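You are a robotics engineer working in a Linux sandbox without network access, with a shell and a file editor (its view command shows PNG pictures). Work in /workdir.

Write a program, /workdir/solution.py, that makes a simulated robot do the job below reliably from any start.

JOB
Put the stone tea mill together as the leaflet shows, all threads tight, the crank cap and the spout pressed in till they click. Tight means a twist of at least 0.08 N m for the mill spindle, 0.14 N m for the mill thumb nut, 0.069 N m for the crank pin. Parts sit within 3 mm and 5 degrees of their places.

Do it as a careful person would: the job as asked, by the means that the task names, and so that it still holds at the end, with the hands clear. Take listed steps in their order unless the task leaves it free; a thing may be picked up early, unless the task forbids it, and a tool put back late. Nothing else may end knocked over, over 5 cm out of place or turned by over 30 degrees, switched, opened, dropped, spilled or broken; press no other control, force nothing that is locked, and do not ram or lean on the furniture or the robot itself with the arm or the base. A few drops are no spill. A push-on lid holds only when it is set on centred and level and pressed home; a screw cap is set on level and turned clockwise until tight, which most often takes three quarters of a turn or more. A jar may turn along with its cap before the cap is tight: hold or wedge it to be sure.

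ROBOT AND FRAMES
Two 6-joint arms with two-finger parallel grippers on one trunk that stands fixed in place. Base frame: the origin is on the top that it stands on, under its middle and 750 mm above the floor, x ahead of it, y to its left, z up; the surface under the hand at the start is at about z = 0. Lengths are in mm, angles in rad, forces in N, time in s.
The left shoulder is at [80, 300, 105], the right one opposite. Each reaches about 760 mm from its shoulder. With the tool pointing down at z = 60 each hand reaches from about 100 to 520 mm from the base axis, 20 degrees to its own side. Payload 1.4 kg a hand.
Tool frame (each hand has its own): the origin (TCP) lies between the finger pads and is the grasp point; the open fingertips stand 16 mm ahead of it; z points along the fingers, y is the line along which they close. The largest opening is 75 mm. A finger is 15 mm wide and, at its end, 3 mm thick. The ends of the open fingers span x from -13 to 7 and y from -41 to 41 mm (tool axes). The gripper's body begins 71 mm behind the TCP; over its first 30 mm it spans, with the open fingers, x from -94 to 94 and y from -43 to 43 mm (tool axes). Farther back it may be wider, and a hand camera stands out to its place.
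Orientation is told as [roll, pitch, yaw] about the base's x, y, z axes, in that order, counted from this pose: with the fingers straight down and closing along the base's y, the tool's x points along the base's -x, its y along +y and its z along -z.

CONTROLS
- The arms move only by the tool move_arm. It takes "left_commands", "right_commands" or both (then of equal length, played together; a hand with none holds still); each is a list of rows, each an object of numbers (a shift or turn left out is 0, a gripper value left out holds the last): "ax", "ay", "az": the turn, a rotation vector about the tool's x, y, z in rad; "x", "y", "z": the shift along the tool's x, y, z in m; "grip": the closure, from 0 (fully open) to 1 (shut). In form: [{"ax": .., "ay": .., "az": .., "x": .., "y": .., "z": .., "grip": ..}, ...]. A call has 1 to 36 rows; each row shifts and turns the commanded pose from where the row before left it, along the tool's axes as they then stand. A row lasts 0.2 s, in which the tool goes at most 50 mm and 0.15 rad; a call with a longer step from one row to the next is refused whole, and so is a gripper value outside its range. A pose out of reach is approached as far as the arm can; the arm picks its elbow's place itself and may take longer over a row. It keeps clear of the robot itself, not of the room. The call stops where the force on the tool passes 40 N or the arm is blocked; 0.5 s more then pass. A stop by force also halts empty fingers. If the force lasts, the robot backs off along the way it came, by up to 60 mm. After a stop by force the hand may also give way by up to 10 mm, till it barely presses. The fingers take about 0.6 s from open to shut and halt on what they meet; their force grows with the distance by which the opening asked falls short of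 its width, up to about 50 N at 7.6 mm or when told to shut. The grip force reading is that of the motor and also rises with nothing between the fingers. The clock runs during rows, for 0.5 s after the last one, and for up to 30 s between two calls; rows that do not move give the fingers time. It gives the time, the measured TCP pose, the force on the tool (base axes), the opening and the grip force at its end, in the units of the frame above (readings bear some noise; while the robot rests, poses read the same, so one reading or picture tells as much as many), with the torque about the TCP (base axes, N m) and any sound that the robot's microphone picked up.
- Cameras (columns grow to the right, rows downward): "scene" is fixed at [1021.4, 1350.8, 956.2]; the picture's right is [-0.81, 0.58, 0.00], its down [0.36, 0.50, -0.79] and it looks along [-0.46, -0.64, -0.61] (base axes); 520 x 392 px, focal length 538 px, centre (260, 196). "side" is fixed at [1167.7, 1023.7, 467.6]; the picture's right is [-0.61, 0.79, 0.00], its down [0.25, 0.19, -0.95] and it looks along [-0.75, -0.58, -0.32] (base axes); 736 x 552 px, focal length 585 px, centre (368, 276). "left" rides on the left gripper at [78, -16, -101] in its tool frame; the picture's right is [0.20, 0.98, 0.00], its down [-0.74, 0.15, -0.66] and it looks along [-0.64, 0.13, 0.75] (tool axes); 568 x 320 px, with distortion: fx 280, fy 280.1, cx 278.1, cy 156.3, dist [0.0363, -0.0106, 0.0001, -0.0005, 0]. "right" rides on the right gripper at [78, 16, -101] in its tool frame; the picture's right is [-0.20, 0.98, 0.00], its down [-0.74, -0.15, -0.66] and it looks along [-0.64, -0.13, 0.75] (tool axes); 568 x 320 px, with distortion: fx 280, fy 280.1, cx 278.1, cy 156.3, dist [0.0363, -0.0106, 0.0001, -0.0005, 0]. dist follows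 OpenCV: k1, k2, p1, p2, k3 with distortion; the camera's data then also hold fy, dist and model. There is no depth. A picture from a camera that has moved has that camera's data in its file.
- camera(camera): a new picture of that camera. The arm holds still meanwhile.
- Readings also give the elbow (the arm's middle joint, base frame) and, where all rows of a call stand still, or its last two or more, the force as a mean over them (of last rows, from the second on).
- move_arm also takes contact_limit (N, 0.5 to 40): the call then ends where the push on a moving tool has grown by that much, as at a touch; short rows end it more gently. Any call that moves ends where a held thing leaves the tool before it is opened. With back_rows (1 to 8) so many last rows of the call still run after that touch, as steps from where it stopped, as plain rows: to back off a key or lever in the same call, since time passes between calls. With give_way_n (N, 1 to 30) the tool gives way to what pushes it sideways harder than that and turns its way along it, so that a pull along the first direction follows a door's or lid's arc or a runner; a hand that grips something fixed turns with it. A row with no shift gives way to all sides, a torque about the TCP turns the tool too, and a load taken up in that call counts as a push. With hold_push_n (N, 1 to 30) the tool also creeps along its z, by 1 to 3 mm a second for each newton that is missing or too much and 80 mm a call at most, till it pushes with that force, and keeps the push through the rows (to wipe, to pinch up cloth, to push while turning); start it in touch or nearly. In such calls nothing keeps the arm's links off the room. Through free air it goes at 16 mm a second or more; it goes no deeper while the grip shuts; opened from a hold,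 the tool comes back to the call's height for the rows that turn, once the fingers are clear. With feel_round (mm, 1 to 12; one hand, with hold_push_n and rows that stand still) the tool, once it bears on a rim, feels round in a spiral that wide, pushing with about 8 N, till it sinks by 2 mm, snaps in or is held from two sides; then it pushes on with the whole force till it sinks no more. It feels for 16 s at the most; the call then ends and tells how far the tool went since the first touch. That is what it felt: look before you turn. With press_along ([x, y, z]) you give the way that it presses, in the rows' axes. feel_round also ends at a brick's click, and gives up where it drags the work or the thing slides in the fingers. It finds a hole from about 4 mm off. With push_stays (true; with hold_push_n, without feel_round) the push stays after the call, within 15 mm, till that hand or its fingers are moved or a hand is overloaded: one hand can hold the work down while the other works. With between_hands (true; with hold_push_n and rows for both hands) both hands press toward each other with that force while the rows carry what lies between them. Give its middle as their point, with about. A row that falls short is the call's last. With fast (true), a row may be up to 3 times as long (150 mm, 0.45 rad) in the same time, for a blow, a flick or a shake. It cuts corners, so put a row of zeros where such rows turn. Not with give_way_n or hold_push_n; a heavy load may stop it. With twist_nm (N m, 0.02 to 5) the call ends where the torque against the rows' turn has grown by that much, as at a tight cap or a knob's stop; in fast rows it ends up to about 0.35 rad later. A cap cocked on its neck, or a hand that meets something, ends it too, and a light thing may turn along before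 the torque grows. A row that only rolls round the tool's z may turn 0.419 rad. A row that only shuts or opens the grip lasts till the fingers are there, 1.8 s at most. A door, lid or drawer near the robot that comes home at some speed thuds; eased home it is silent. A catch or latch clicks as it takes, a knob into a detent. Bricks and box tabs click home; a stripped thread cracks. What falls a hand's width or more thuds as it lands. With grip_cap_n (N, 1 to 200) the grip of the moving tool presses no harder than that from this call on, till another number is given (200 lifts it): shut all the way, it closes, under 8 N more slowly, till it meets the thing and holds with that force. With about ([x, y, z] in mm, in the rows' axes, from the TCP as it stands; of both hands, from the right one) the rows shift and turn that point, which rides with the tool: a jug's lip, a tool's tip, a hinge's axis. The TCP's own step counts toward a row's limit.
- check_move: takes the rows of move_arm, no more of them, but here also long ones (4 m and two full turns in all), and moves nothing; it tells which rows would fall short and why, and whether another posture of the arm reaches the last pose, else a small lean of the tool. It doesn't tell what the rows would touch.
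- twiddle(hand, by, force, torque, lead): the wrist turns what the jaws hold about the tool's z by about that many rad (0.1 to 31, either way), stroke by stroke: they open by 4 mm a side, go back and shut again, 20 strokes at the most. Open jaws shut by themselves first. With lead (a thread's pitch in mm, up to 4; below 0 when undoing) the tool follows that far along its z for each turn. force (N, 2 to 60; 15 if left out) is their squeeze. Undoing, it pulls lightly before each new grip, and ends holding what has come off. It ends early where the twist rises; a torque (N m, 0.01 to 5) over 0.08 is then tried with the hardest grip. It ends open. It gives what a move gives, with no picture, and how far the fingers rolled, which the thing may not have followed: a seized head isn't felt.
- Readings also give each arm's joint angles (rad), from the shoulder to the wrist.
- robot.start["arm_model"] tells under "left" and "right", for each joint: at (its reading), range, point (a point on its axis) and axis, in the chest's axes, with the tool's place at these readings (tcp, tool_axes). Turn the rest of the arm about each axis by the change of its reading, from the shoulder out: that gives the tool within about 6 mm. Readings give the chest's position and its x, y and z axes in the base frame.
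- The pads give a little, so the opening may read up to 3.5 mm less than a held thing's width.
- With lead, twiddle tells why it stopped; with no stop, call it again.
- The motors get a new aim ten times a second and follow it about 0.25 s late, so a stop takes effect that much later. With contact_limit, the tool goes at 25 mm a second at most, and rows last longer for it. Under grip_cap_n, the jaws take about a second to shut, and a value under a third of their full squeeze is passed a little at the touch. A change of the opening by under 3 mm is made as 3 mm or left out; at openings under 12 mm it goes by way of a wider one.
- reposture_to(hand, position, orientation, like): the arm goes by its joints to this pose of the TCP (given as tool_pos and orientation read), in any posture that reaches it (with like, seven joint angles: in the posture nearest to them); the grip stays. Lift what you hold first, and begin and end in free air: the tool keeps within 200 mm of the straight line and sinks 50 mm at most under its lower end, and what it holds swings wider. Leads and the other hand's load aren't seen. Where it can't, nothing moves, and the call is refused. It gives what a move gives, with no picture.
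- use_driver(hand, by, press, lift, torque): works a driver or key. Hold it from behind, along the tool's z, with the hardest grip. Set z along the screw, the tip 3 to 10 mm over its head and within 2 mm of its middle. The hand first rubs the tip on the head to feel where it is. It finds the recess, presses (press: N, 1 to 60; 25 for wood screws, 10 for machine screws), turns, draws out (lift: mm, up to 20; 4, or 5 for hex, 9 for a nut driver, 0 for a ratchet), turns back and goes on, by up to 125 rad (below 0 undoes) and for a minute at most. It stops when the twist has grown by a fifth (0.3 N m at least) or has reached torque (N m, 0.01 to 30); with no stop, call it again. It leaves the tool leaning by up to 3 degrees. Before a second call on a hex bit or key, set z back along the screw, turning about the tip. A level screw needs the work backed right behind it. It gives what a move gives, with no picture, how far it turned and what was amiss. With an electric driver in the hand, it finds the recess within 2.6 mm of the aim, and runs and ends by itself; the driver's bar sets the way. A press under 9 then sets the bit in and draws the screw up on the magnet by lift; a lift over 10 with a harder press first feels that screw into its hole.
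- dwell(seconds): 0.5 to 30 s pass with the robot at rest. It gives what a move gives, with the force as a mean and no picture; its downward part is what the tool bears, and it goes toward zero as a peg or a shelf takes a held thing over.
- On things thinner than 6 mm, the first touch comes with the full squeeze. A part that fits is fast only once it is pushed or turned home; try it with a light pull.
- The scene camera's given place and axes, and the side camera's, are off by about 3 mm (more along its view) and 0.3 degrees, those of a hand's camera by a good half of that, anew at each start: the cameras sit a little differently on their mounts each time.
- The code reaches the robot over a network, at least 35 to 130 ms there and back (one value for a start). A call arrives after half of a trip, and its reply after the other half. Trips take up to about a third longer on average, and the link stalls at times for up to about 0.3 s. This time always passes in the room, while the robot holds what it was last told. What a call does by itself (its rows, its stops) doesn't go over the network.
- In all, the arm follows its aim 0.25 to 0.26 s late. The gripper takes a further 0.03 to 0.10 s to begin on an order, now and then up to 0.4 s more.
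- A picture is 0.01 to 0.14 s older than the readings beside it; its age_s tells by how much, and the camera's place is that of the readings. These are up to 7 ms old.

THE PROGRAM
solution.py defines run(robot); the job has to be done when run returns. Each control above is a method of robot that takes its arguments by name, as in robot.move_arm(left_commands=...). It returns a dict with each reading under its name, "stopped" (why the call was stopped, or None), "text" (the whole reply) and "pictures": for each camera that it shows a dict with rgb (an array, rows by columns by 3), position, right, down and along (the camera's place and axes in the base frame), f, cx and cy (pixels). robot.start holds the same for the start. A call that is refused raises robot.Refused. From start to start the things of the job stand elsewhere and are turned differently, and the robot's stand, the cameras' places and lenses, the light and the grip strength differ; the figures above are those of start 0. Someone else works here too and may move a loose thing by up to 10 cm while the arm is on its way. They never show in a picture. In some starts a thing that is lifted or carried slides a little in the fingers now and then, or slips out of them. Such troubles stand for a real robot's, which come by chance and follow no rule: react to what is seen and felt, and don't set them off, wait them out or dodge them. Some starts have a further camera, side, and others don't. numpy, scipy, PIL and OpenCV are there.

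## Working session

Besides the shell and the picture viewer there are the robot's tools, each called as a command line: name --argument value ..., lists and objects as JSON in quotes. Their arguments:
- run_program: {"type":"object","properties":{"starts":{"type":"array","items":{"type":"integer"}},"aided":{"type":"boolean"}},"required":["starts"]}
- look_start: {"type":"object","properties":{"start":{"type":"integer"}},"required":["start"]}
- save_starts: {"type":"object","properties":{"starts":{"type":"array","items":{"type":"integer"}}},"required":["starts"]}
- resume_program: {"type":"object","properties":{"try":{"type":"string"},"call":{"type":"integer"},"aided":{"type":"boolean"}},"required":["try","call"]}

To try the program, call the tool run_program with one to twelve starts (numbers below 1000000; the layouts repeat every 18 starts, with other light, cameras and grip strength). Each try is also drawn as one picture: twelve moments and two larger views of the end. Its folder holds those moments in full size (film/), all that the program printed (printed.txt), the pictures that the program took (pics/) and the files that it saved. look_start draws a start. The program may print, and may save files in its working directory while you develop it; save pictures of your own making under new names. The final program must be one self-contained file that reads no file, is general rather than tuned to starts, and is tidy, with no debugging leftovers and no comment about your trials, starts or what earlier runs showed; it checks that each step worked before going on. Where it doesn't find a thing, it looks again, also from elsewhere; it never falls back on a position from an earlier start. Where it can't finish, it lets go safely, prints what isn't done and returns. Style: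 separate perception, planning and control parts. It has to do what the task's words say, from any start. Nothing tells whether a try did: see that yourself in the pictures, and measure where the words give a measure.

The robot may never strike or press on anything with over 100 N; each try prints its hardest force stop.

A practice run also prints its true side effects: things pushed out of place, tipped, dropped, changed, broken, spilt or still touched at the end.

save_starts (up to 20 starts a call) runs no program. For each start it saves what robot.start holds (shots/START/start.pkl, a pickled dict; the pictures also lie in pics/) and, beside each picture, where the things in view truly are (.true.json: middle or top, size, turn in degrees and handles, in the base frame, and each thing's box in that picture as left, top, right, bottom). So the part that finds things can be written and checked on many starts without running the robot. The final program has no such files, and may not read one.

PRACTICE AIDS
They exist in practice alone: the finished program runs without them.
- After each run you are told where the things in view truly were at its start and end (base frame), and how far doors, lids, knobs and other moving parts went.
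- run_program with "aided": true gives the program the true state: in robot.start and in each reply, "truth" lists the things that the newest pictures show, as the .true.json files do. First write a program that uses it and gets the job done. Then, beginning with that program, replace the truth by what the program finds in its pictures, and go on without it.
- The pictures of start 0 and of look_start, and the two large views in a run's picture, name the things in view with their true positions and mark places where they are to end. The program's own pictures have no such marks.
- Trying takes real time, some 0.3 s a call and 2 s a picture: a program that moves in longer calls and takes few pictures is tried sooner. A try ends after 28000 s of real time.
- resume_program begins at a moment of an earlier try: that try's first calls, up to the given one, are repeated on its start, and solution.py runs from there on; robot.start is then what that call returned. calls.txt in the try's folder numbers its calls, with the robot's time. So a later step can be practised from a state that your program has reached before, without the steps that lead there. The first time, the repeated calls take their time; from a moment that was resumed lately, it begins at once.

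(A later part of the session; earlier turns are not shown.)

```bash
cd /workdir; cat src/50_control.py; cat src/00_head.py
```

```text
# ======================================================================================================
# Control
# ======================================================================================================

class Arm:
    """One arm. Goals are true poses; the commands and readings behind them stay in here."""

    STIFFNESS = np.array([80, 80, 80, 10, 10, 10]) * 1000.0
    MOST_STRAIN = 20.0

    def __init__(self, robot, side, scene):
        self.robot, self.side = robot, side
        self.lift, self.lift_point, self.clicked = 0.0, PAD, False
        self.reply, self.aim, self.failures = robot.start, None, []
        self.kinematics = Kinematics(robot.start, side)
        self.command = self._reading()
        self.tool = Tool(scene.estimate, self.kinematics, self.command)
        self.mount, self.pictures = inverse(self.command) @ picture_pose(robot.start["pictures"][side]), 1
        self.camera = Frame(scene.estimate)
        self.camera.put(self.tool, self.mount, spread(1.5, 1.8, 0.004, 0.004))
        self.lens = View(robot.start["pictures"][side], self.camera, hand_shape(FULL_GAP))
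        self.fingers = Thing(scene.estimate, "fingers", finger_shape(FULL_GAP))
        self.fingers.put(self.tool, np.eye(4), spread(0.2, 0.3, 0, 0))

    def sense(self, name):
        return np.array(self.reply[f"{self.side}_{name}"], float)

    def _reading(self):
        return pose(Rotation.from_euler("xyz", self.sense("orientation")).as_matrix() @ DOWN, self.sense("tool_pos"))

    @property
    def pose(self):
        return self.tool.pose

    @property
    def gap(self):
        return float(self.sense("finger_gap"))

    @property
    def holds(self):
        """Whether something keeps the closing fingers apart."""
        return self.gap > 2.5

    def spans(self, width):
        """Whether the fingers stand as they would on a thing of this width."""
        return abs(self.gap + 1 - width) < 4

    def view(self):
        picture = self.robot.camera(camera=self.side)["pictures"][self.side]
        self.pictures += 1
        self.mount = blend(self.mount, inverse(self._reading()) @ picture_pose(picture), 1 / self.pictures)
        self.tool.read(picture_pose(picture) @ inverse(self.mount))
        return View(picture, self.camera, hand_shape(self.gap))

    def _rows(self, commands):
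        rows = []
        for before, after in zip([self.command] + commands, commands):
            step = inverse(before) @ after
            values = np.r_[step[:3, 3] / 1000, turn_vector(step[:3, :3])]
            rows.append(dict(zip(("x", "y", "z", "ax", "ay", "az"), values.tolist())))
        return rows

    def attempt(self, commands, gaps=None, **options):
        """Send commanded poses, with finger openings by row number. Return why it stopped early, or None."""
        for first in range(0, len(commands), 36):
            batch = commands[first:first + 36]
            rows = self._rows(batch)
            for number, gap in (gaps or {}).items():
                if first <= number < first + 36:
                    rows[number - first]["grip"] = float(np.clip(1 - gap / FULL_GAP, 0, 1))
            try:
                self.reply = self.robot.move_arm(**{f"{self.side}_commands": rows}, **options)
            except self.robot.Refused as refusal:
                return f"refused a move ({refusal})"
            self.tool.read(self._reading())
            self.command = batch[-1]
            self.clicked |= bool(re.search(r"heard:.*(click|snap)", self.reply["text"]))
            if self.reply["stopped"]:
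                self.command, self.lift = self.tool.reading, 0.0
                return self.reply["stopped"]
            if "out of reach" in self.reply["text"]:
                self.command = self.slack
                if separation(self.command, batch[-1])[0] > 12:
                    return "is at the end of its reach"
        return None

    def play(self, commands, gaps=None, **options):
        why = self.attempt(commands, gaps, **options)
        if why:
            raise (Trouble if "left the tool" in why else Blocked)(f"the {self.side} arm {why}")

    def allows(self, commands):
        """Whether the robot would follow these commands all the way."""
        some = [commands[k] for k in np.unique(np.linspace(0, len(commands) - 1, 30).round().astype(int))]
        try:
            return "fall short" not in self.robot.check_move(**{f"{self.side}_commands": self._rows(some)})["text"]
        except self.robot.Refused:
            return True

    def open(self, gap):
        self.play([self.command], {0: gap})

    def close(self, force):
        self.play([self.command], {0: 0.0}, grip_cap_n=force)

    def pause(self):
        """Wait till the hand and its fingers have come to rest."""
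        for _ in range(4):
            gap = self.gap
            self.play([self.command] * 3)
            if abs(self.gap - gap) < 1:
                break

    def _yield(self, angles, lift):
        """By how much the commands have to lead the joints for the hand to bear an upward force."""
        tool, points, axes = self.kinematics.forward(angles)
        return (np.cross(carry(tool, self.lift_point) - points, lift * UP) * axes).sum(1) / self.STIFFNESS

    def _posture(self, angles):
        """The command for joint angles, as far as their ranges allow."""
        return self.kinematics.forward(np.clip(angles, self.kinematics.low + 0.01, self.kinematics.high - 0.01))[0]

    @property
    def slack(self):
        """The command under which the hand stays where it is and bears nothing but its load."""
        return self._posture(self.tool.angles + self._yield(self.tool.angles, self.lift))

    @property
    def strain(self):
        """How far the hand is kept from where the command would bring it."""
        return separation(self.command, self.slack)[0]

    def relax(self):
        self.play(straight(self.command, self.slack, 15))

    def resync(self):
        """In free air a large lag means that a stop has left the robot with another command than noted here."""
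        distance, angle = separation(self.command, self.slack)
        if distance > 11 or angle > 0.05:
            self.command = self.slack

    def bearing(self, lift, point=None):
        """Commands by which the hand, where it is, takes up a weight (below 0: presses down) at a tool point."""
        angles = self.kinematics.solve(self.command)[0] - self._yield(self.tool.angles, self.lift)
        self.lift, self.lift_point = lift, self.lift_point if point is None else point
        return straight(self.command, self._posture(angles + self._yield(self.tool.angles, lift)), 8)

    def joint_path(self, stops, pace=42.0):
        """Commands that pass the true poses, pace apart at most, with the joints turning evenly in between."""
        angles = self.kinematics.solve(np.array([self.command] + [self.tool.reading_for(stop) for stop in stops]))[0]
        angles[1:] += [self._yield(row, self.lift) for row in angles[1:]]
        commands = []
        for a, b in zip(angles, angles[1:]):
            count = int(np.ceil(np.abs(b - a).max() / 0.14))
            while count:
                shares = np.r_[0, np.arange(count + 1) + 0.5, count + 1] / (count + 1)
                poses = [self.kinematics.forward(a + share * (b - a))[0] for share in shares]
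                excess = max(max(length / pace, swing / 0.13) for length, swing in map(separation, poses, poses[1:]))
                if excess <= 1:
                    commands += poses[1:] if np.abs(b - a).max() > 0.005 else []
                    break
                count = int(np.ceil(count * excess))
        return commands or [self.command]

    def command_for(self, goal):
        """The command that brings the hand to a true pose, if the arm lags behind it as it does now."""
        commanded, wanted = self.kinematics.solve(np.array([self.command, self.tool.reading_for(goal)]))[0]
        return self._posture(commanded + wanted - self.tool.angles)

    def go(self, goal, step=20.0, **options):
        """Move straight to a pose."""
        self.play(straight(self.command, self.command_for(goal), step), **options)

    def slide(self, offset, step=10.0, **options):
        self.play(straight(self.command, shift(*offset) @ self.command, step), **options)

    def settle(self, goal, point, across, along, tries=3):
        """Nudge the hand until a point of the tool is where it would be at the goal."""
        for _ in range(tries):
            miss = carry(goal, point) - carry(self.pose, point)
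            if np.hypot(*miss[:2]) < across and abs(miss[2]) < along:
                break
            if self.strain > self.MOST_STRAIN:
                raise Trouble(f"something is in the {self.side} hand's way")
            self.slide(miss * (1, 1, abs(miss[2]) > along))
"""Assemble the stone tea mill in the leaflet's order.

Perception fits edge models of the parts to the pictures and keeps one Kalman estimate of all poses and
of the arms' own errors. Planning picks an arm, a lean and a clear path for each step. Control moves,
feels and checks. Lengths are in mm, angles in rad, forces in N.
"""
import itertools
import re
from collections import Counter
from contextlib import contextmanager, suppress
from dataclasses import dataclass, replace
from functools import cached_property, partial

import cv2
import numpy as np
from scipy.spatial import ConvexHull, Delaunay
from scipy.spatial.transform import Rotation

UP = np.array([0.0, 0.0, 1.0])
DOWN = np.diag([-1.0, 1.0, -1.0])
DEG = np.pi / 180


class Trouble(Exception):
    """A step did not go as it should. Its weight tells how much of the patience with that step it uses up."""

    weight = 1.0


class Blocked(Trouble):
    """An arm could not make a move."""

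    weight = 0.6


class Missing(Trouble):
    """A thing was searched for in vain."""

    weight = 4.0


@contextmanager
def reckoning():
    """A computation that breaks down on odd data is a trouble like any other."""
    try:
        yield
    except (ArithmeticError, LookupError, ValueError, cv2.error) as error:
        raise Trouble(f"a computation failed: {error!r}") from error
```

```bash
cd /workdir; cat src/40_planning.py
```

```text
# ======================================================================================================
# Planning
# ======================================================================================================

@dataclass(frozen=True)
class Step:
    """One step of the leaflet. The heights clear, mouth and rest count from the part's seat."""

    name: str
    host: str           # what the part goes on
    seat: tuple         # its place in the host's frame
    width: float        # across the fingers
    tip: float          # the fingertips stay so far above its foot
    clear: float        # from this height it comes straight down
    mouth: float        # here the close fit begins
    rest: float = 0.0   # here it stops when only set on
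    force: float = 35.0
    prepare: str = ""   # what is done before it is fetched
    finish: str = ""    # what is done once it is set on
    weight: float = 0.0
    out: float = 0.0    # it comes down so far out from the mill's axis, and is then pushed in
    snug: bool = False  # it falls off unless it is pressed on while held


STEPS = (
    Step("mill spindle", "mill base", (0, 0, 100), 13.7, 18, 30, 10.2, 6, 45, finish="screw"),
    Step("brass sleeve", "mill spindle", (0, 0, 0), 21.5, 16, 72, 45),
    Step("runner stone", "mill spindle", (0, 0, 0), 42.6, 33, 72, 40, force=200, finish="align", weight=5.9),
    Step("mill thumb nut", "mill spindle", (0, 0, 47.5), 26, 2.5, 31, 11.8, 6.5, 35, finish="screw"),
    Step("crank pin", "crank", (-80.6, 0, 26), 11.8, 28, 28, 9, 6, 38, finish="screw"),
    Step("crank grip", "crank pin", (0, 0, 12.3), 23.6, 20, 66, 44),
    Step("crank cap", "crank pin", (0, 0, 56.8), 19.6, 3, 28, 8.3, 1, 200, finish="press", snug=True),
    Step("copper hopper", "runner stone", (0, 0, 31.6), 60, 29, 45, 14.5, force=25, prepare="align"),
    Step("hopper lid", "copper hopper", (0, 0, 43.3), 19.6, 18, 25, 7, force=25),
    Step("powder bowl", "mill base", (124, 0, 12), 58, 17, 64, 5.5, force=30, prepare="swing"),
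    Step("powder sieve", "powder bowl", (0, 0, 27.5), 58, 7.5, 25, 6, force=25),
    Step(SPOUT, "mill base", (81.3, 0, 65.3), 22, 1.5, 24, 14.3, 1, 30, "swing", "press", out=2.5),
)
RUNNER, LID, BOWL, SIEVE, LAST = STEPS[2], *STEPS[8:]

PAD, TIP = np.array([-2.5, 0.0, 6.0]), np.array([1.0, 0.0, 15.2])
POLE = [(12 - 0.3 * z, 0, z, 36) for z in range(120, 650, 45)]
POLE_FOOT = [Lathe(BLACK, [(42, 0), (42, 94), (0, 94)])]
ARM_FOOT = [box(BLACK, (-39, 39), (-111, 111), (0, 59)), Lathe(BLACK, [(60, 0), (60, 140), (0, 140)])]
LEANS = np.arange(-25, 56, 10) * DEG
AZIMUTHS = np.arange(-180, 180, 15) * DEG
LEAST_ROOM, LEAST_MARGIN, BARRED = 3.0, 0.05, 15.0
PIVOT, CORNER = shift(x=-85), np.array([150.0, 82.0, 7.0])


def hold(tip, lean):
    """The tool's pose in a part's frame, leaning over from -x, with the fingertips at the height tip."""
    height = tip + 9.2 * np.cos(lean) + (8.8 if lean > 0 else 1.8) * abs(np.sin(lean))
    return pose(turn((0, -lean, 0)) @ DOWN, (0, 0, height)) @ shift(*-PAD)


def spins(angles):
    return np.array([upright(yaw=angle) for angle in angles])


def pointing(ways):
    """The tool's poses with its shut fingertips on the origin, for each azimuth, lean and lean to the side."""
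    return np.array([upright(yaw=azimuth) @ pose(turn((side, 0, 0)) @ turn((0, -lean, 0)) @ DOWN) @ shift(*-TIP)
                     for azimuth, lean, side in ways])


def opening(step):
    return min(step.width + 24, FULL_GAP)


def release(step):
    return min(step.width + 14, FULL_GAP)


def arm_pose(arm, heading, radius, height, lean):
    """A tool's pose in the plane of the arm; the heading counts away from the robot's middle."""
    side = np.sign(arm.kinematics.base[1])
    return upright(*arm.kinematics.base, 0, side * heading) @ pose(turn((0, -lean, 0)) @ DOWN, (radius, 0, height))


def rest_pose(arm):
    return arm_pose(arm, 20 * DEG, 290, 330, 50 * DEG)


def lookouts(arm):
    """Poses high over the table from which the hand's camera looks down."""
    poses = []
    for place in ((230, 250, 22 * DEG), (280, 280, 30 * DEG), (280, 340, 42 * DEG), (280, 400, 55 * DEG),
                  (350, 400, 55 * DEG)):
        angles = arm.kinematics.solve(arm_pose(arm, 0, *place))[0]
        for wrist in itertools.product((-45, -25, 0, 25, 45), (-105, -80, -50, 0, 50, 80, 105)):
            poses.append(arm.kinematics.forward(angles + np.r_[0, 0, 0, 0, wrist] * DEG)[0])
    base = shift(*arm.kinematics.base)
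    headings = spins(np.arange(-75, 76, 15) * DEG)[:, None]
    return (base @ headings @ inverse(base) @ np.array(poses)).reshape(-1, 4, 4)


def table_points(arms, step=30):
    """Points spread over the table where an arm reaches."""
    x, y = np.mgrid[-20:700:step, -950:951:step].reshape(2, -1)
    radius = np.min([np.hypot(x - arm.kinematics.base[0], y - arm.kinematics.base[1]) for arm in arms], 0)
    return np.c_[x, y, 0 * x + 20.0][(radius > 100) & (radius < 620) & (np.hypot(x, y) > 80)]


class Room:
    """What one arm has to keep clear of while the other rests. What it carries counts as part of the hand."""

    def __init__(self, scene, arm, other, ignore=()):
        self.arm = arm
        things = [thing for thing in scene.known if thing not in ignore]
        self.load = [carry(inverse(arm.pose) @ thing.pose, thing.corners) for thing in things
                     if thing.rides_on(arm.tool)]
        self.solids = [(thing.shape, inverse(thing.pose), carry(thing.pose, thing.middle), thing.size)
                       for thing in things if not thing.rides_on(arm.tool)]
        self.feet = [(shape, shift(*-place), place + 50 * UP, 130) for shape, place in
                     [(POLE_FOOT, np.zeros(3))] + [(ARM_FOOT, np.r_[one.kinematics.base, 0]) for one in (arm, other)]]
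        hand, parked = hand_spheres(FULL_GAP, other.mount), rest_pose(other)
        hand = hand[hand[:, 3] > 10]
        links = other.kinematics.spheres(other.kinematics.solve(parked[None])[0])[0] + (0, 0, 0, 6)
        self.robot = np.vstack([POLE, links, np.c_[carry(parked, hand[:, :3]), hand[:, 3] + 10], (*parked[:3, 3], 60)])

    @staticmethod
    def _keep_off(free, points, radii, solids):
        """Lessen the room round each sphere to what the solids leave it."""
        for shape, to_local, middle, size in solids:
            near = np.nonzero(((points - middle) ** 2).sum(-1) < (size + radii + 30) ** 2)
            if len(near[0]):
                local = carry(to_local, points[near])
                free[near] = np.minimum(free[near], np.min([s.distance(local) for s in shape], 0) - radii[near[1]])

    def judge(self, tools, gap, carried=False):
        """For each pose: the room left round hand and arm (mm), and the joints' margin (rad)."""
        angles, margin = self.arm.tool.angles_for(tools)
        room, reached = np.zeros(len(tools)), np.flatnonzero(margin > -0.1)
        hand = hand_spheres(gap, self.arm.mount)
        hand = np.vstack([hand] + [np.c_[corners, np.zeros(len(corners))] for corners in self.load * carried])
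        points = hand[:, :3] @ tools[reached, :3, :3].transpose(0, 2, 1) + tools[reached, None, :3, 3]
        links = self.arm.kinematics.spheres(angles[reached])
        points, radii = np.concatenate([points, links[..., :3]], 1), np.r_[hand[:, 3], np.full(links.shape[1], 50.0)]
        free, own = points[..., 2] - radii, slice(len(hand))
        self._keep_off(free, points, radii, self.solids)
        self._keep_off(free[:, own], points[:, own], radii[own], self.feet)
        upper_arm = links[:, None, :3] - (0, 0, 0, 8)
        for spheres, bulk in ((self.robot, radii > 10), (upper_arm, np.flatnonzero(radii[own] > 10))):
            apart = np.linalg.norm(points[:, bulk, None] - spheres[..., :3], axis=-1) - spheres[..., 3]
            free[:, bulk] = np.minimum(free[:, bulk], apart.min(-1) - radii[bulk])
        room[reached] = free.min(1)
        return room, margin

    def cost(self, tools, gap, offsets, pressing=False):
        """How awkward each pose is, together with those that lie by the offsets above it and behind it. A hand
        that presses needs play in the wrist, which bends under the load."""
        shape, tools = tools.shape[:-2], tools.reshape(-1, 4, 4)
        cost, fit = np.full(len(tools), np.inf), np.arange(len(tools))
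        least = np.full((2, len(tools)), np.inf)
        for rise, back in offsets:
            judged = self.judge(shift(z=rise) @ tools[fit] @ shift(z=-back), gap)
            least[:, fit] = np.minimum(least[:, fit], judged)
            fit = np.flatnonzero((least[0] >= LEAST_ROOM) & (least[1] >= LEAST_MARGIN))
        angles = self.arm.tool.angles_for(tools[fit])[0]
        cost[fit] = (4 / np.minimum(least[0, fit], 20)) ** 2 + (0.07 / least[1, fit]) ** 2 + 0.15 * angles[:, 5] ** 2
        cost[fit] += 8 * pressing * np.maximum(angles[:, 3] + 0.35 - self.arm.kinematics.high[3], 0)
        for failed, penalty in self.arm.failures:
            alike = (tools[:, :3, :3] * failed[:3, :3]).sum((1, 2)) > 1 + 2 * np.cos(20 * DEG)
            cost += penalty * (alike & (np.linalg.norm(tools[:, :3, 3] - failed[:3, 3], axis=1) < 40))
        return cost.reshape(shape)

    def route(self, goal, gap):
        """Ways through the joints' space to a pose, the best first, each as a list of true poses to pass."""
        start, ways = self.arm.pose, []
        for stops in itertools.product([start], self._exits(start, gap), self._exits(goal, gap), [goal]):
            angles = self.arm.tool.angles_for(np.array(stops))[0]
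            ways.append((np.abs(np.diff(angles, axis=0)).max(1).sum(), stops, angles))
        tight = []
        for _, stops, angles in sorted(ways, key=lambda way: way[0]):
            tools = np.array([self.arm.kinematics.forward(a + share * (b - a))[0] for a, b in zip(angles, angles[1:])
                              for share in np.linspace(0, 1, 2 + int(np.abs(b - a).max() / 0.05))])
            drift = (start - tools[0], goal - tools[-1])
            tools += drift[0] + np.linspace(0, 1, len(tools))[:, None, None] * (drift[1] - drift[0])
            room = self.judge(tools, gap, carried=True)[0]
            from_ends = [np.linalg.norm(tools[:, :3, 3] - tools[end, :3, 3], axis=1) for end in (0, -1)]
            wanted = np.minimum(25, np.minimum(room[0] + 0.3 * from_ends[0], room[-1] + 0.3 * from_ends[1]) - 3)
            shortfall = (wanted - room).max()
            if shortfall <= 0:
                yield stops[1:]
            elif room.min() >= min(room[0] - 1, room[-1] - 1, 8):
                tight.append((shortfall, stops[1:]))
        yield from (stops for _, stops in sorted(tight, key=lambda way: way[0]))

    def backed(self, tool, most):
        """The pose drawn back along the fingers, as far as the arm reaches."""
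        options = np.array([tool @ shift(z=-back) for back in np.linspace(most, 10, 7)])
        return options[np.argmax(np.r_[self.arm.tool.angles_for(options[:-1])[1] > LEAST_MARGIN, True])]

    def _exits(self, tool, gap):
        """Poses by which to leave or to come to a pose: higher ones, tipped outward as far as the arm needs."""
        outward = unit(np.r_[tool[:2, 3] - self.arm.kinematics.base, 0])
        exits = [tool]
        for rise, out in itertools.product((70, 150, 250), (0, -100, 70)):
            place = tool[:3, 3] + rise * UP + out * outward
            options = np.array([pose(turn(np.cross(outward, UP) * tip) @ tool[:3, :3], place)
                                for tip in np.arange(0, 0.9, 0.1)])
            room, margin = self.judge(options, gap)
            exits += list(options[(margin > LEAST_MARGIN) & (room > 10)][:1])
        return exits


@dataclass
class Transfer:
    """One carry of a part: the arm, the tool's pose in the part's frame, and where the part is put down on
    the way (None: it goes straight to its seat)."""

    cost: float
    arm: "Arm"
    grasp: np.ndarray
    stop: np.ndarray = None


class Planner:
    TAKE = ((0, 0), (0, 25), (0, 50), (30, 0))

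    def __init__(self, scene, arms, finder):
        self.scene, self.arms, self.finder, self.mill = scene, arms, finder, scene["mill base"]

    def room(self, arm, *ignore):
        other, = (one for one in self.arms if one is not arm)
        return Room(self.scene, arm, other, ignore)

    def viewpoint(self, points, worths, seen, detail, active):
        """The arm and the pose whose picture adds most to how well (0 to 1) the points have been seen, and how
        well it shows each. detail is the wanted number of pixels to a millimetre."""
        options, floor = [], 0 if self.scene["leaflet"].trust == Thing.SURE else 320
        for arm in self.arms:
            tools = lookouts(arm)
            room, margin = self.room(arm).judge(tools, FULL_GAP, carried=True)
            tools = tools[(room > 35) & (margin > 0.1) & (tools[:, 2, 3] > floor)]
            cameras = tools @ arm.mount
            quality = np.array([arm.lens.sharpness(camera, points) for camera in cameras]).clip(0, detail) / detail
            way = np.abs(arm.tool.angles_for(tools)[0] - arm.tool.angles).max(1) + 4 * (active not in (arm, None))
            effort = 1 + way / 12 + sum(penalty * (np.linalg.norm(tools[:, :3, 3] - failed[:3, 3], axis=1) < 130)
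                                        for failed, penalty in arm.failures) / 3
            for k in np.argsort(-np.maximum(quality - seen, 0) @ worths / effort)[:12]:
                shown = quality[k] * self.scene.open_to(cameras[k, :3, 3], points)
                options.append((np.maximum(shown - seen, 0) @ worths / effort[k], arm, tools[k], shown))
        return max(options, key=lambda option: option[0])[1:]

    def close_up(self, places, active):
        """The arm and the pose from which to see the first of some things well, and the others if possible.
        Each is given with the pose at which it is looked for."""
        clouds = [carry(frame, thing.outline) for thing, frame in places]
        worths = np.concatenate([np.full(len(cloud), (0.25 if number else 1) / len(cloud))
                                 for number, cloud in enumerate(clouds)])
        return self.viewpoint(np.vstack(clouds), worths, 0, 1.4, active)[:2]

    def seat(self, step):
        place = self.scene[step.host].pose @ shift(*step.seat)
        return upright(*place[:3, 3], yaw_of(self.mill.pose))

    def _favour(self, arm):
        """The arm on the far side from the mill is less welcome."""
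        return 0.5 * (arm.kinematics.base[1] * self.mill.pose[1, 3] < 0)

    @staticmethod
    def _holds(step):
        """The tool's poses in a part's frame, and their demerits."""
        if step.name != SPOUT:
            return np.array([hold(step.tip, lean) for lean in LEANS]), (LEANS - 20 * DEG) ** 2
        ways = list(itertools.product((-15, 0, 17, 22, 27), (0, np.pi), np.arange(-35, 36, 5) * DEG))
        return (np.array([upright(along, yaw=yaw) @ hold(step.tip, lean) for along, yaw, lean in ways]),
                np.array([0.04 * abs(along - 17) + lean ** 2 for along, _, lean in ways]))

    @staticmethod
    def _turns(step):
        """The turns about its own axis with which a part may be taken, and their demerits. The spout may be
        taken tipped sideways, with the hand raised so that the lower finger stays clear."""
        if step.name != SPOUT:
            return spins(AZIMUTHS), 0 * AZIMUTHS
        tips = np.arange(-15, 16, 5) * DEG
        return (np.array([shift(z=25 * abs(np.sin(tip)) + 9 * np.cos(tip)) @ nudge([0, 0, 0, tip, 0, 0])
                          @ shift(z=-9) for tip in tips]), 100 * tips ** 2)

    @staticmethod
    def _landings(step):
        return spins([0] if step.name == SPOUT else AZIMUTHS)

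    def _landing_costs(self, room, step, holds):
        offsets = ((0, 0), (step.clear / 3, 0), (step.clear, 0), (0, 25))
        return room.cost(self.seat(step) @ self._landings(step) @ holds[:, None], release(step), offsets, step.snug)

    def landing(self, step, arm):
        """The best turn over its seat for the part as the arm holds it; None if there is none."""
        costs = self._landing_costs(self.room(arm), step, inverse(self.scene[step.name].local)[None])[0]
        costs += 0.15 * np.abs(AZIMUTHS) if step is RUNNER else 0
        return self._landings(step)[costs.argmin()] if costs.min() < BARRED else None

    def transfer(self, step):
        """The best way to take a part to its seat or, failing that, to a spot from where there is one."""
        thing = self.scene[step.name]
        holds, demerits = self._holds(step)
        turns, doubts = self._turns(step)
        rooms = [self.room(arm, thing) for arm in self.arms]
        takes = np.array([room.cost(thing.pose @ turns @ holds[:, None], opening(step), self.TAKE) for room in rooms])
        sets = np.array([self._landing_costs(room, step, holds) + self._favour(room.arm) for room in rooms])
        takes, sets = takes + demerits[:, None] + doubts, sets + demerits[:, None]
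        total = takes[..., None] + sets[:, :, None]
        if step is RUNNER:
            total += 0.15 * np.abs(wrap(AZIMUTHS[:, None] - AZIMUTHS))
        a, h, t, _ = np.unravel_index(total.argmin(), total.shape)
        options = [Transfer(total.min(), self.arms[a], turns[t] @ holds[h])]
        if total.min() > sets.min() + 2.5:
            options += itertools.islice(self._relays(step, rooms, turns, takes, sets.min(2)), 6)
        best = min(options, key=lambda option: option.cost)
        if not np.isfinite(best.cost):
            raise Trouble(f"no arm can bring the {step.name} to its place")
        return best

    def free_spots(self, thing):
        """Places on the table with room for a thing, the soundest and nearest to the mill first."""
        spots = table_points(self.arms, 35) * (1, 1, 0)
        radius = np.min([np.linalg.norm(spots[:, :2] - arm.kinematics.base, axis=1) for arm in self.arms], 0)
        spots = spots[(radius > 190) & (radius < 400) & (spots[:, 0] > 120)]
        spots = spots[self.finder.on_table(spots)]
        for other in self.scene.known:
            if other not in self.scene.family(thing) and not other.rides_on(Tool):
                spots = spots[other.distance(spots + 10 * UP) > thing.size + 25]
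        distance = np.linalg.norm(spots - self.mill.pose[:3, 3], axis=1)
        return spots[np.argsort(distance + 4000 * self.finder.flaws(spots))]

    def _relays(self, step, rooms, turns, takes, sets):
        """Carries that leave a part on the table, placed so that a second one reaches its seat."""
        holds, firsts = self._holds(step)[0], takes.min(2)
        useful = np.isfinite(firsts) & (firsts <= np.sort(firsts, None)[:16].max())
        useful |= np.isfinite(sets) & (sets <= np.sort(sets, None)[:6].max())
        for spot in self.free_spots(self.scene[step.name]) if np.isfinite(firsts.min() + sets.min()) else ():
            stops = shift(*spot) @ spins(AZIMUTHS)
            costs = np.full((*useful.shape, len(stops)), np.inf)
            for room, cost, some in zip(rooms, costs, useful):
                cost[some] = room.cost(stops @ holds[some][:, None], opening(step), self.TAKE)
            second = (costs + sets[..., None]).min((0, 1))
            total = firsts[..., None] + costs + (second if step.name == SPOUT else second.min())
            a, h, s = np.unravel_index(total.argmin(), total.shape)
            if np.isfinite(total.min()):
                spin = turns[takes[a, h].argmin()]
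                yield Transfer(total.min() + 1, self.arms[a], spin @ holds[h], stops[s] @ inverse(spin))

    def righting(self, step):
        """The carry that stands a fallen part up on the table. The hand rolls it about the line along which the
        fingers close, and a squat part drops the last bit. Failing that, it is laid down more handily."""
        thing = self.scene[step.name]
        rest, tip = thing.rest, turn_vector(thing.rest[:3, :3])
        x, y, z = carry(rest, (0, 0, 4 if step.name == SPOUT else step.tip + 12))
        grasps = np.array([inverse(rest) @ upright(x, y, 0, np.arctan2(*tip[:2]) + flip) @ hold(max(z - 10, 1), lean)
                           for flip in (0, np.pi) for lean in np.arange(-35, 46, 10) * DEG])
        steady = np.arctan2(np.abs(thing.corners[thing.corners[:, 2] < 1, 1]).max(), thing.middle[2])
        ways = list(itertools.product((0, 0.25, 0.5), (0, 5, 10) if step.name == SPOUT else (0, 2)))
        stands = np.array([shift(z=drop) @ laid(thing.corners, share * steady * unit(tip)) for share, drop in ways])
        demerits = np.array([6 * share ** 2 + 0.1 * drop for share, drop in ways])
        spots = np.array([shift(*spot) for spot in self.free_spots(thing)[:24:4]]).reshape(-1, 1, 4, 4)
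        places = (spots @ spins(AZIMUTHS)).reshape(-1, 1, 4, 4)
        options = [Transfer(np.inf, None, None)]
        for arm in self.arms if len(spots) else ():
            cost = partial(self.room(arm, thing).cost, gap=opening(step), offsets=self.TAKE)
            takes, lays = cost(thing.pose @ grasps), cost(places @ rest @ grasps)
            ups = np.array([(cost(places @ stands @ grasp) + demerits).ravel() for grasp in grasps])
            stops, handy = (places @ stands).reshape(-1, 4, 4), lays + (lays + ups.min(1)).min(1)[:, None] + 3
            for take, grasp, up, lay in zip(takes, grasps, ups, handy.T):
                options += [Transfer(take + up.min(), arm, grasp, stops[up.argmin()]),
                            Transfer(take + lay.min(), arm, grasp, places[lay.argmin(), 0] @ rest)]
        best = min(options, key=lambda option: option.cost)
        if best.arm is None:
            raise Trouble(f"no arm can stand the {step.name} up")
        return best

    def put_aside(self, step, arm):
        """A pose on the table to which the arm can bring the part that it holds."""
        thing, room = self.scene[step.name], self.room(arm)
        for rest, spot in itertools.product(thing.rests, self.free_spots(thing)):
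            stops = shift(*spot) @ spins(AZIMUTHS) @ rest
            costs = room.cost(stops @ inverse(thing.local), opening(step), self.TAKE)
            if costs.min() < BARRED:
                return stops[costs.argmin()]
        raise Trouble(f"there is no room to put the {thing.name} down")

    def poke(self, step):
        """The arm and the pose in which its shut fingertips stand on top of a part that is to be pressed in.
        On the spout they lie across both walls."""
        thing, options = self.scene[step.name], []
        point, azimuths = (0, 0, 16), AZIMUTHS
        if step.name == SPOUT:
            point, azimuths = (-3, 0, 12), np.array([-110, -100, -90, -80, -70, 70, 80, 90, 100, 110]) * DEG
        ways = list(itertools.product(azimuths, np.arange(5, 41, 5) * DEG, np.arange(-30, 31, 10) * DEG))
        demerits = np.array([3 * (lean - 20 * DEG) ** 2 + 3 * side ** 2 for _, lean, side in ways])
        tools = shift(*point) @ pointing(ways)
        for arm in self.arms:
            costs = self.room(arm, thing).cost(self.seat(step) @ tools, 0, ((4, 0), (20, 0), (20, 25)), True) + demerits
            options.append((costs.min() + self._favour(arm), arm, tools[costs.argmin()]))
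        cost, arm, tool = min(options, key=lambda option: option[0])
        if not np.isfinite(cost):
            raise Trouble(f"no arm can press on the {thing.name}")
        return arm, tool

    @contextmanager
    def _swung(self, angle):
        """Suppose the mill turned about its back."""
        before = self.scene.state
        self.mill.loosen(np.zeros(6), self.mill.local @ PIVOT, np.r_[0, 0, 0, 0, 0, angle])
        yield
        self.scene.state = before

    def swing(self):
        """By how much the mill has to be turned for a hand to bring the spout to its seat with ease."""
        scene, mill, options = self.scene, self.mill, [(np.inf, 0.0)]
        holds, demerits = self._holds(LAST)
        for angle in np.arange(-45, 46, 3) * DEG:
            with self._swung(angle):
                others = [thing for thing in scene.found if not thing.parent and thing is not mill]
                gaps = np.array([min(one.distance(carry(another.pose, another.outline)).min()
                                     for one, another in itertools.permutations((mill, other))) for other in others])
                for step in (BOWL, SIEVE):
                    scene[step.name].put(scene[step.host], shift(*step.seat), np.zeros(6))
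                cost = min((self._landing_costs(self.room(arm, scene[SPOUT]), LAST, holds)[:, 0] + demerits).min()
                           for arm in self.arms)
            if abs(angle) > DEG:
                cost += 1.5 + 4 * abs(angle) + 0.1 * np.maximum(15 - gaps, 0).sum()
            options += [(cost, angle)] * bool(np.isfinite(cost))
        return min(options)[1]

    def shove(self, angle):
        """The arm that turns the mill by this angle with its shut fingers, and the tool's pose in the mill's
        frame, with the fingertips against the board's side near its front. They should meet it first, or the
        fingers would ride up its edge."""
        ways = np.array(list(itertools.product(np.arange(-180, 180, 7.5), range(-5, 61, 5), range(-40, 41, 5)))) * DEG
        tools, way = pointing(ways), np.sign(angle)
        hand = hand_spheres(0, self.arms[0].mount)
        points = hand[hand[:, 3] <= 0, :3] @ tools[:, :3, :3].transpose(0, 2, 1) + tools[:, None, :3, 3]
        low, high = (np.where((points[..., 2] > a) & (points[..., 2] < b), way * points[..., 1], -99).max(1)
                     for a, b in ((-9, 4), (8, 20)))
        awkward = (ways[:, 1] - 15 * DEG) ** 2 + ways[:, 2] ** 2 + 2 * np.maximum(high - low + 1, 0)
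        choices = list(itertools.product(np.flatnonzero(high < low + 1.5), (0, 25, 50)))
        demerits = np.array([awkward[k] + back / 30 for k, back in choices])
        tools = np.array([shift(CORNER[0] - back, -way * (CORNER[1] + low[k]), CORNER[2]) @ tools[k]
                          for k, back in choices])
        options = []
        for arm in self.arms:
            near = shift(y=-16 * way) @ tools
            costs = demerits + self.room(arm).cost(self.mill.pose @ near, 0, ((0, 0), (20, 0), (20, 30)), True)
            for share in (0.5, 1):
                with self._swung(share * angle):
                    costs += self.room(arm).cost(self.mill.pose @ near, 0, ((0, 0), (20, 0)), True)
            options.append((costs.min(), arm, tools[costs.argmin()]))
        cost, arm, tool = min(options, key=lambda option: option[0])
        if not np.isfinite(cost):
            raise Trouble("no arm can turn the mill")
        return arm, tool

    def strokes(self, step):
        """The best way to turn a seated part: the arm, the lean, and the least and greatest azimuth."""
        thing, options = self.scene[step.name], []
        for arm in self.arms:
            room, place = self.room(arm, thing), thing.pose[:3, 3]
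            x, y = place[:2] - arm.kinematics.base
            azimuths = np.arctan2(y, x) + np.arange(-95, 96, 5) * DEG
            for lean in np.arange(10, 51, 5) * DEG:
                tools = shift(*place) @ spins(azimuths) @ hold(step.tip, lean)
                fit = room.cost(tools, step.width + 18, ((0, 0), (-step.rest / 2, 0), (8, 0))) < BARRED
                fit &= np.isfinite(room.cost(tools[[len(tools) // 2]], step.width + 18, ((0, 35),)))
                ends = np.flatnonzero(np.diff(np.r_[0, fit, 0])).reshape(-1, 2)
                bias = -1.4 * self._favour(arm) - 2 * lean
                options += [(azimuths[b - 1] - azimuths[a] + bias, arm, lean, azimuths[a + 1], azimuths[b - 2])
                            for a, b in ends if b - a > 8]
        if not options:
            raise Trouble(f"no arm can turn the {step.name}")
        return max(options, key=lambda option: option[0])[1:]
```

```bash
cd /workdir; ls runs/019_start78/v | head -80 | tail -50; cat dev/sheet.py; sed -n 1,80p dev/dv.py
```

```text
0000.jpg
0003.jpg
0006.jpg
0009.jpg
0012.jpg
0016.jpg
0021.jpg
0026.jpg
0028.jpg
0034.jpg
0037.jpg
0040.jpg
0046.jpg
0049.jpg
0051.jpg
0060.jpg
0079.jpg
0097.jpg
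0118.jpg
0124.jpg
0129.jpg
0134.jpg
0136.jpg
0142.jpg
0145.jpg
0149.jpg
0159.jpg
0162.jpg
0164.jpg
0174.jpg
0179.jpg
0184.jpg
0189.jpg
0195.jpg
0200.jpg
0205.jpg
0210.jpg
0215.jpg
0221.jpg
0226.jpg
0231.jpg
0236.jpg
import sys,pickle,cv2,numpy as np,glob,os,re
def nat(s): return [int(t) if t.isdigit() else t for t in re.split(r'(\d+)',s)]
def sheet(files,out,cols=3,scale=1.0):
    ims=[]
    for f in files:
        if f.endswith('.pkl'): im=np.ascontiguousarray(pickle.load(open(f,'rb'))['pic']['rgb'][:,:,::-1])
        else: im=cv2.imread(f)
        im=cv2.resize(im,None,fx=scale,fy=scale,interpolation=cv2.INTER_CUBIC if scale>=1 else cv2.INTER_AREA)
        cv2.putText(im,os.path.basename(f)[:-4],(4,16),0,.5,(0,255,255),1)
        ims.append(im)
    h=max(i.shape[0] for i in ims);w=max(i.shape[1] for i in ims)
    ims=[cv2.copyMakeBorder(i,0,h-i.shape[0],0,w-i.shape[1],0) for i in ims]
    while len(ims)%cols: ims.append(np.zeros_like(ims[0]))
    cv2.imwrite(out,np.vstack([np.hstack(ims[i:i+cols]) for i in range(0,len(ims),cols)]))
if __name__=='__main__':
    sheet(sorted(sys.argv[4:],key=nat),sys.argv[1],int(sys.argv[2]),float(sys.argv[3]))
"""dev helpers around lib"""
import sys,pickle,glob,json,time,re,os
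from lib import *
np.set_printoptions(precision=2,suppress=True,linewidth=170)
def nat(s): return [int(t) if t.isdigit() else t for t in re.split(r'(\d+)',s)]
HEIGHT={'mill base':110,'peg board':20,'mill spindle':59.3,'brass sleeve':40,'runner stone':46,'mill thumb nut':17,'crank pin':65,'crank grip':44,'crank cap':16,'copper hopper':50,'hopper lid':33,'powder bowl':34,'powder sieve':18,'bamboo spout':18,'paper cup':146,'other paper cup':146,'leaflet':265}
def true_pose(t):
    T=upright(*t['centre'],np.radians(t['yaw']))@shift(z=-HEIGHT[t['name']]/2)
    return T@shift({'mill base':-40,'runner stone':22.5}.get(t['name'],0))
def shot_truth(k):
    T={}
    for f in glob.glob(f'/workdir/shots/{k}/pics/*.true.json'):
        for t in json.load(open(f))['things']:
            if t['name']=='paper cup' and 'paper cup' in T and T['paper cup']['centre']!=t['centre']: T['other paper cup']=t
            else: T[t['name']]=t
    if 'leaflet' not in T and k in LEAF: T['leaflet']=dict(name='leaflet',centre=[*LEAF[k][:2],133],yaw=LEAF[k][2])
    return T
LEAF={0:(-59,641,89),3:(-22,643,89),4:(-96,640,90),5:(-107,679,89),6:(-106,712,89),7:(704,-436,-91),9:(-96,640,90),14:(42,628,94)}
def seed(scene,truth,sig=1.0,noise=0,rng=None):
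    for n,t in truth.items():
        if n in SHAPES and n not in PEGS:
            T=true_pose(t); T[2,3]=0
            if noise: T[:2,3]+=rng.normal(0,noise,2)
            scene[n].put(None,T,spread(max(sig,noise),.3,.002,.015 if n in('mill base','peg board','runner stone','bamboo spout','leaflet') else 0)); scene[n].trust=2
    for n,p in PEGS.items(): scene[n].put(scene['peg board'],shift(*p),spread(.4,.1,.005,0))
def overlay(scene,view,things=None,scale=2,label='',gamma=.8,crop=None):
    things=[t for t in scene.things.values() if t.known] if things is None else things
    im=cv2.resize((255*(view.rgb[:,:,::-1]/255.)**gamma).astype(np.uint8),None,fx=scale,fy=scale,interpolation=cv2.INTER_CUBIC)
    for t,e in scene.edges(view,things).items():
        if len(e)==0: continue
        m,c=e.measure(view,.45)
        for u,ok in zip(e.pixels,(c>0)&(np.abs(m)<.9)):
            cv2.circle(im,tuple(np.round(((u+.5)*scale-.5)*16).astype(int).tolist()),13,(0,255,0) if ok else (0,0,255),-1,cv2.LINE_AA,4)
    if crop: im=im[int(crop[1]*scale):int(crop[3]*scale),int(crop[0]*scale):int(crop[2]*scale)].copy()
    cv2.putText(im,label,(4,16),0,.5,(0,255,255),1); return im
def tile(ims,cols):
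    h=max(i.shape[0] for i in ims);w=max(i.shape[1] for i in ims)
    ims=[cv2.copyMakeBorder(i,0,h-i.shape[0],0,w-i.shape[1],0) for i in ims]
    while len(ims)%cols: ims.append(np.zeros_like(ims[0]))
    return np.vstack([np.hstack(ims[i:i+cols]) for i in range(0,len(ims),cols)])
class Fake:
    def __init__(s,k): s.start=pickle.load(open(f'/workdir/shots/{k}/start.pkl','rb'))
    def camera(s,camera): return {'pictures':{camera:s.pic}}
def short(sh): return ' '.join('%s=%.2f'%(t.name.split()[-1],v) for t,v in sh.items())
def dpose(A,B):
    D=inverse(A)@B; return np.r_[D[:3,3],turn_vector(D[:3,:3])/DEG]
def reshape(t):
    n=Thing(Filter(),t.name,SHAPES.get(t.name.rstrip(' 0123456789'),t.shape)); t.shape,t.corners,t.middle,t.size=n.shape,n.corners,n.middle,n.size
def upgrade(sc):
    for n in SHAPES:
        if n not in sc.things:
            sc.things[n]=Thing(sc.estimate,n,SHAPES[n])
            if n=='crank': sc[n].put(sc['runner stone'],np.eye(4),np.zeros(6))
    for t in sc.things.values(): reshape(t)
def dump(run,n):
    sc,cam,hand,rgb,focal,centre,lens=pickle.load(open(f'/workdir/runs/{run}/d/{n:04d}.pkl','rb'))
    return sc,View(dict(rgb=rgb,f=focal[0],fy=focal[1],cx=centre[0]+.5,cy=centre[1]+.5,dist=lens),cam,hand)
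def replay(s):
    """survey of run 013: job, truth and a generator of views"""
    st,rec,truth=pickle.load(open(f'/workdir/runs/013_start{s}/survey.pkl','rb'))
    r=Fake(s%18); r.start=st; job=Assembly(r)
    def views():
        for side,rep,p in rec:
            if side=='scene':
                cam=Frame(job.scene.estimate); cam.put(None,picture_pose(p),spread(3,5,.005,.005)); yield side,View(p,cam)
            else:
                a=job.arms[side=='right']; a.reply=rep; r.pic=p; yield side,a.view()
    return job,truth,views()
SURVEYS=(18,19,21,22,23,24,25,26,27,30,31,32)
```

```bash
cd /workdir; python3 dev/sheet.py tmp/s78.png 2 0.7 runs/019_start78/v/0162.jpg runs/019_start78/v/0164.jpg runs/019_start78/v/0174.jpg runs/019_start78/v/0179.jpg; cat runs/019_start78/calls.txt | sed -n 160,176p | cut -c1-600; ls runs/019_start78 | head -30; cat src/25_kinematics.py
```

```text
160 303.8 s check_move
161 308.7 s move_arm
162 308.7 s camera
163 310.1 s move_arm
164 310.2 s camera
165 311.4 s move_arm
166 312.1 s move_arm
167 313.6 s move_arm
168 316.7 s move_arm
169 318.2 s move_arm
170 319.4 s move_arm
171 322.8 s move_arm
172 323.0 s check_move
173 327.1 s move_arm
174 327.2 s camera
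175 330.4 s move_arm
176 333.0 s move_arm
calls.txt
d
film
film.png
log.txt
pics
printed.txt
s0.state
s1.state
solution.py
t169.state
t174.state
t179.state
t184.state
t189.state
t195.state
t200.state
t205.state
t210.state
t215.state
t221.state
t226.state
t231.state
v
class Kinematics:
    """One arm's joints: a turn about the vertical, three pitch joints, the wrist's yaw and the roll."""

    def __init__(self, start, side):
        model = start["arm_model"][side]
        used = [i for i, axis in enumerate(model["axis"]) if np.linalg.norm(axis) > 0.5]
        chest = np.array(start["chest position"], float)
        self.rest = np.array(model["at"], float)[used]
        self.low, self.high = np.array(model["range"], float)[used].T
        self.points = np.array(model["point"], float)[used] + chest
        self.axes = unit(np.array(model["axis"], float)[used])
        self.tool = pose(Rotation.from_matrix(np.array(model["tool_axes"]).T).as_matrix(), model["tcp"] + chest)
        self.base = self.points[0, :2]
        self.level = np.r_[0, self.rest[1:4], np.pi / 2, 0]
        self.level[3] -= turn_vector(self.forward(self.level)[0][:3, :3] @ DOWN)[1]
        tool, points, axes = self.forward(self.level)
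        self.signs = np.sign(axes[range(6), (2, 1, 1, 1, 0, 2)])
        wrist = np.array([points[5, 0], points[5, 1], points[4, 2]])
        self.wrist = carry(inverse(tool), wrist)
        plane = [complex(p[0] - self.base[0], p[2]) for p in (*points[1:4], wrist)]
        self.shoulder, self.links = plane[0], np.diff(plane)

    def forward(self, angles):
        """The tool's pose, and a point on each joint's axis with its direction."""
        frame, points, axes = np.eye(4), [], []
        for point, axis, swing in zip(self.points, self.axes, turn(self.axes * (angles - self.rest)[:, None])):
            points.append(carry(frame, point))
            axes.append(frame[:3, :3] @ axis)
            frame = frame @ pose(swing, point - swing @ point)
        return frame @ self.tool, np.array(points), np.array(axes)

    def solve(self, tools):
        """The joint angles for one pose or many, and how far the elbow is from its limits (below 0: beyond)."""
        x, y, z = np.moveaxis(tools[..., :3, :3] @ self.wrist + tools[..., :3, 3] - (*self.base, 0), -1, 0)
        heading = np.arctan2(y, x)
        m, cos, sin = tools[..., :3, :3] @ DOWN, np.cos(heading)[..., None], np.sin(heading)[..., None]
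        ahead, aside = cos * m[..., 0, :] + sin * m[..., 1, :], cos * m[..., 1, :] - sin * m[..., 0, :]
        pitch, yaw = np.arctan2(ahead[..., 2], m[..., 2, 2]), -np.arcsin(np.clip(aside[..., 2], -1, 1))
        roll = np.arctan2(aside[..., 0], aside[..., 1])
        upper, fore, neck = self.links
        span = np.hypot(x, y) + 1j * z - neck * np.exp(-1j * pitch) - self.shoulder
        cosine = (abs(span) ** 2 - abs(upper) ** 2 - abs(fore) ** 2) / (2 * abs(upper) * abs(fore))
        elbow = np.angle(fore / upper) + np.arccos(np.clip(cosine, -1, 1))
        shoulder = -np.angle(span / (upper + fore * np.exp(-1j * elbow)))
        swings = np.stack([heading, shoulder, elbow, pitch - shoulder - elbow, yaw, roll], -1)
        return self.level + self.signs * swings, 3 * (1 - abs(cosine))

    def margin(self, angles):
        return np.minimum(angles - self.low, self.high - angles).min(-1)

    def spheres(self, angles):
        """The room that the links take up at each row of angles, as x, y, z and radius."""
        swings = (angles - self.level) * self.signs
        bends = np.exp(-1j * np.cumsum(swings[:, 1:4], axis=1))
        joints = self.shoulder + np.c_[np.zeros(len(angles)), np.cumsum(self.links * bends, axis=1)]
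        shares = np.linspace(0.25, 1, 4)
        plane = np.hstack([joints[:, [k]] + shares * (joints[:, [k + 1]] - joints[:, [k]]) for k in range(3)])
        return np.stack([self.base[0] + plane.real * np.cos(swings[:, :1]),
                         self.base[1] + plane.real * np.sin(swings[:, :1]), plane.imag, 0 * plane.imag + 50], -1)
```

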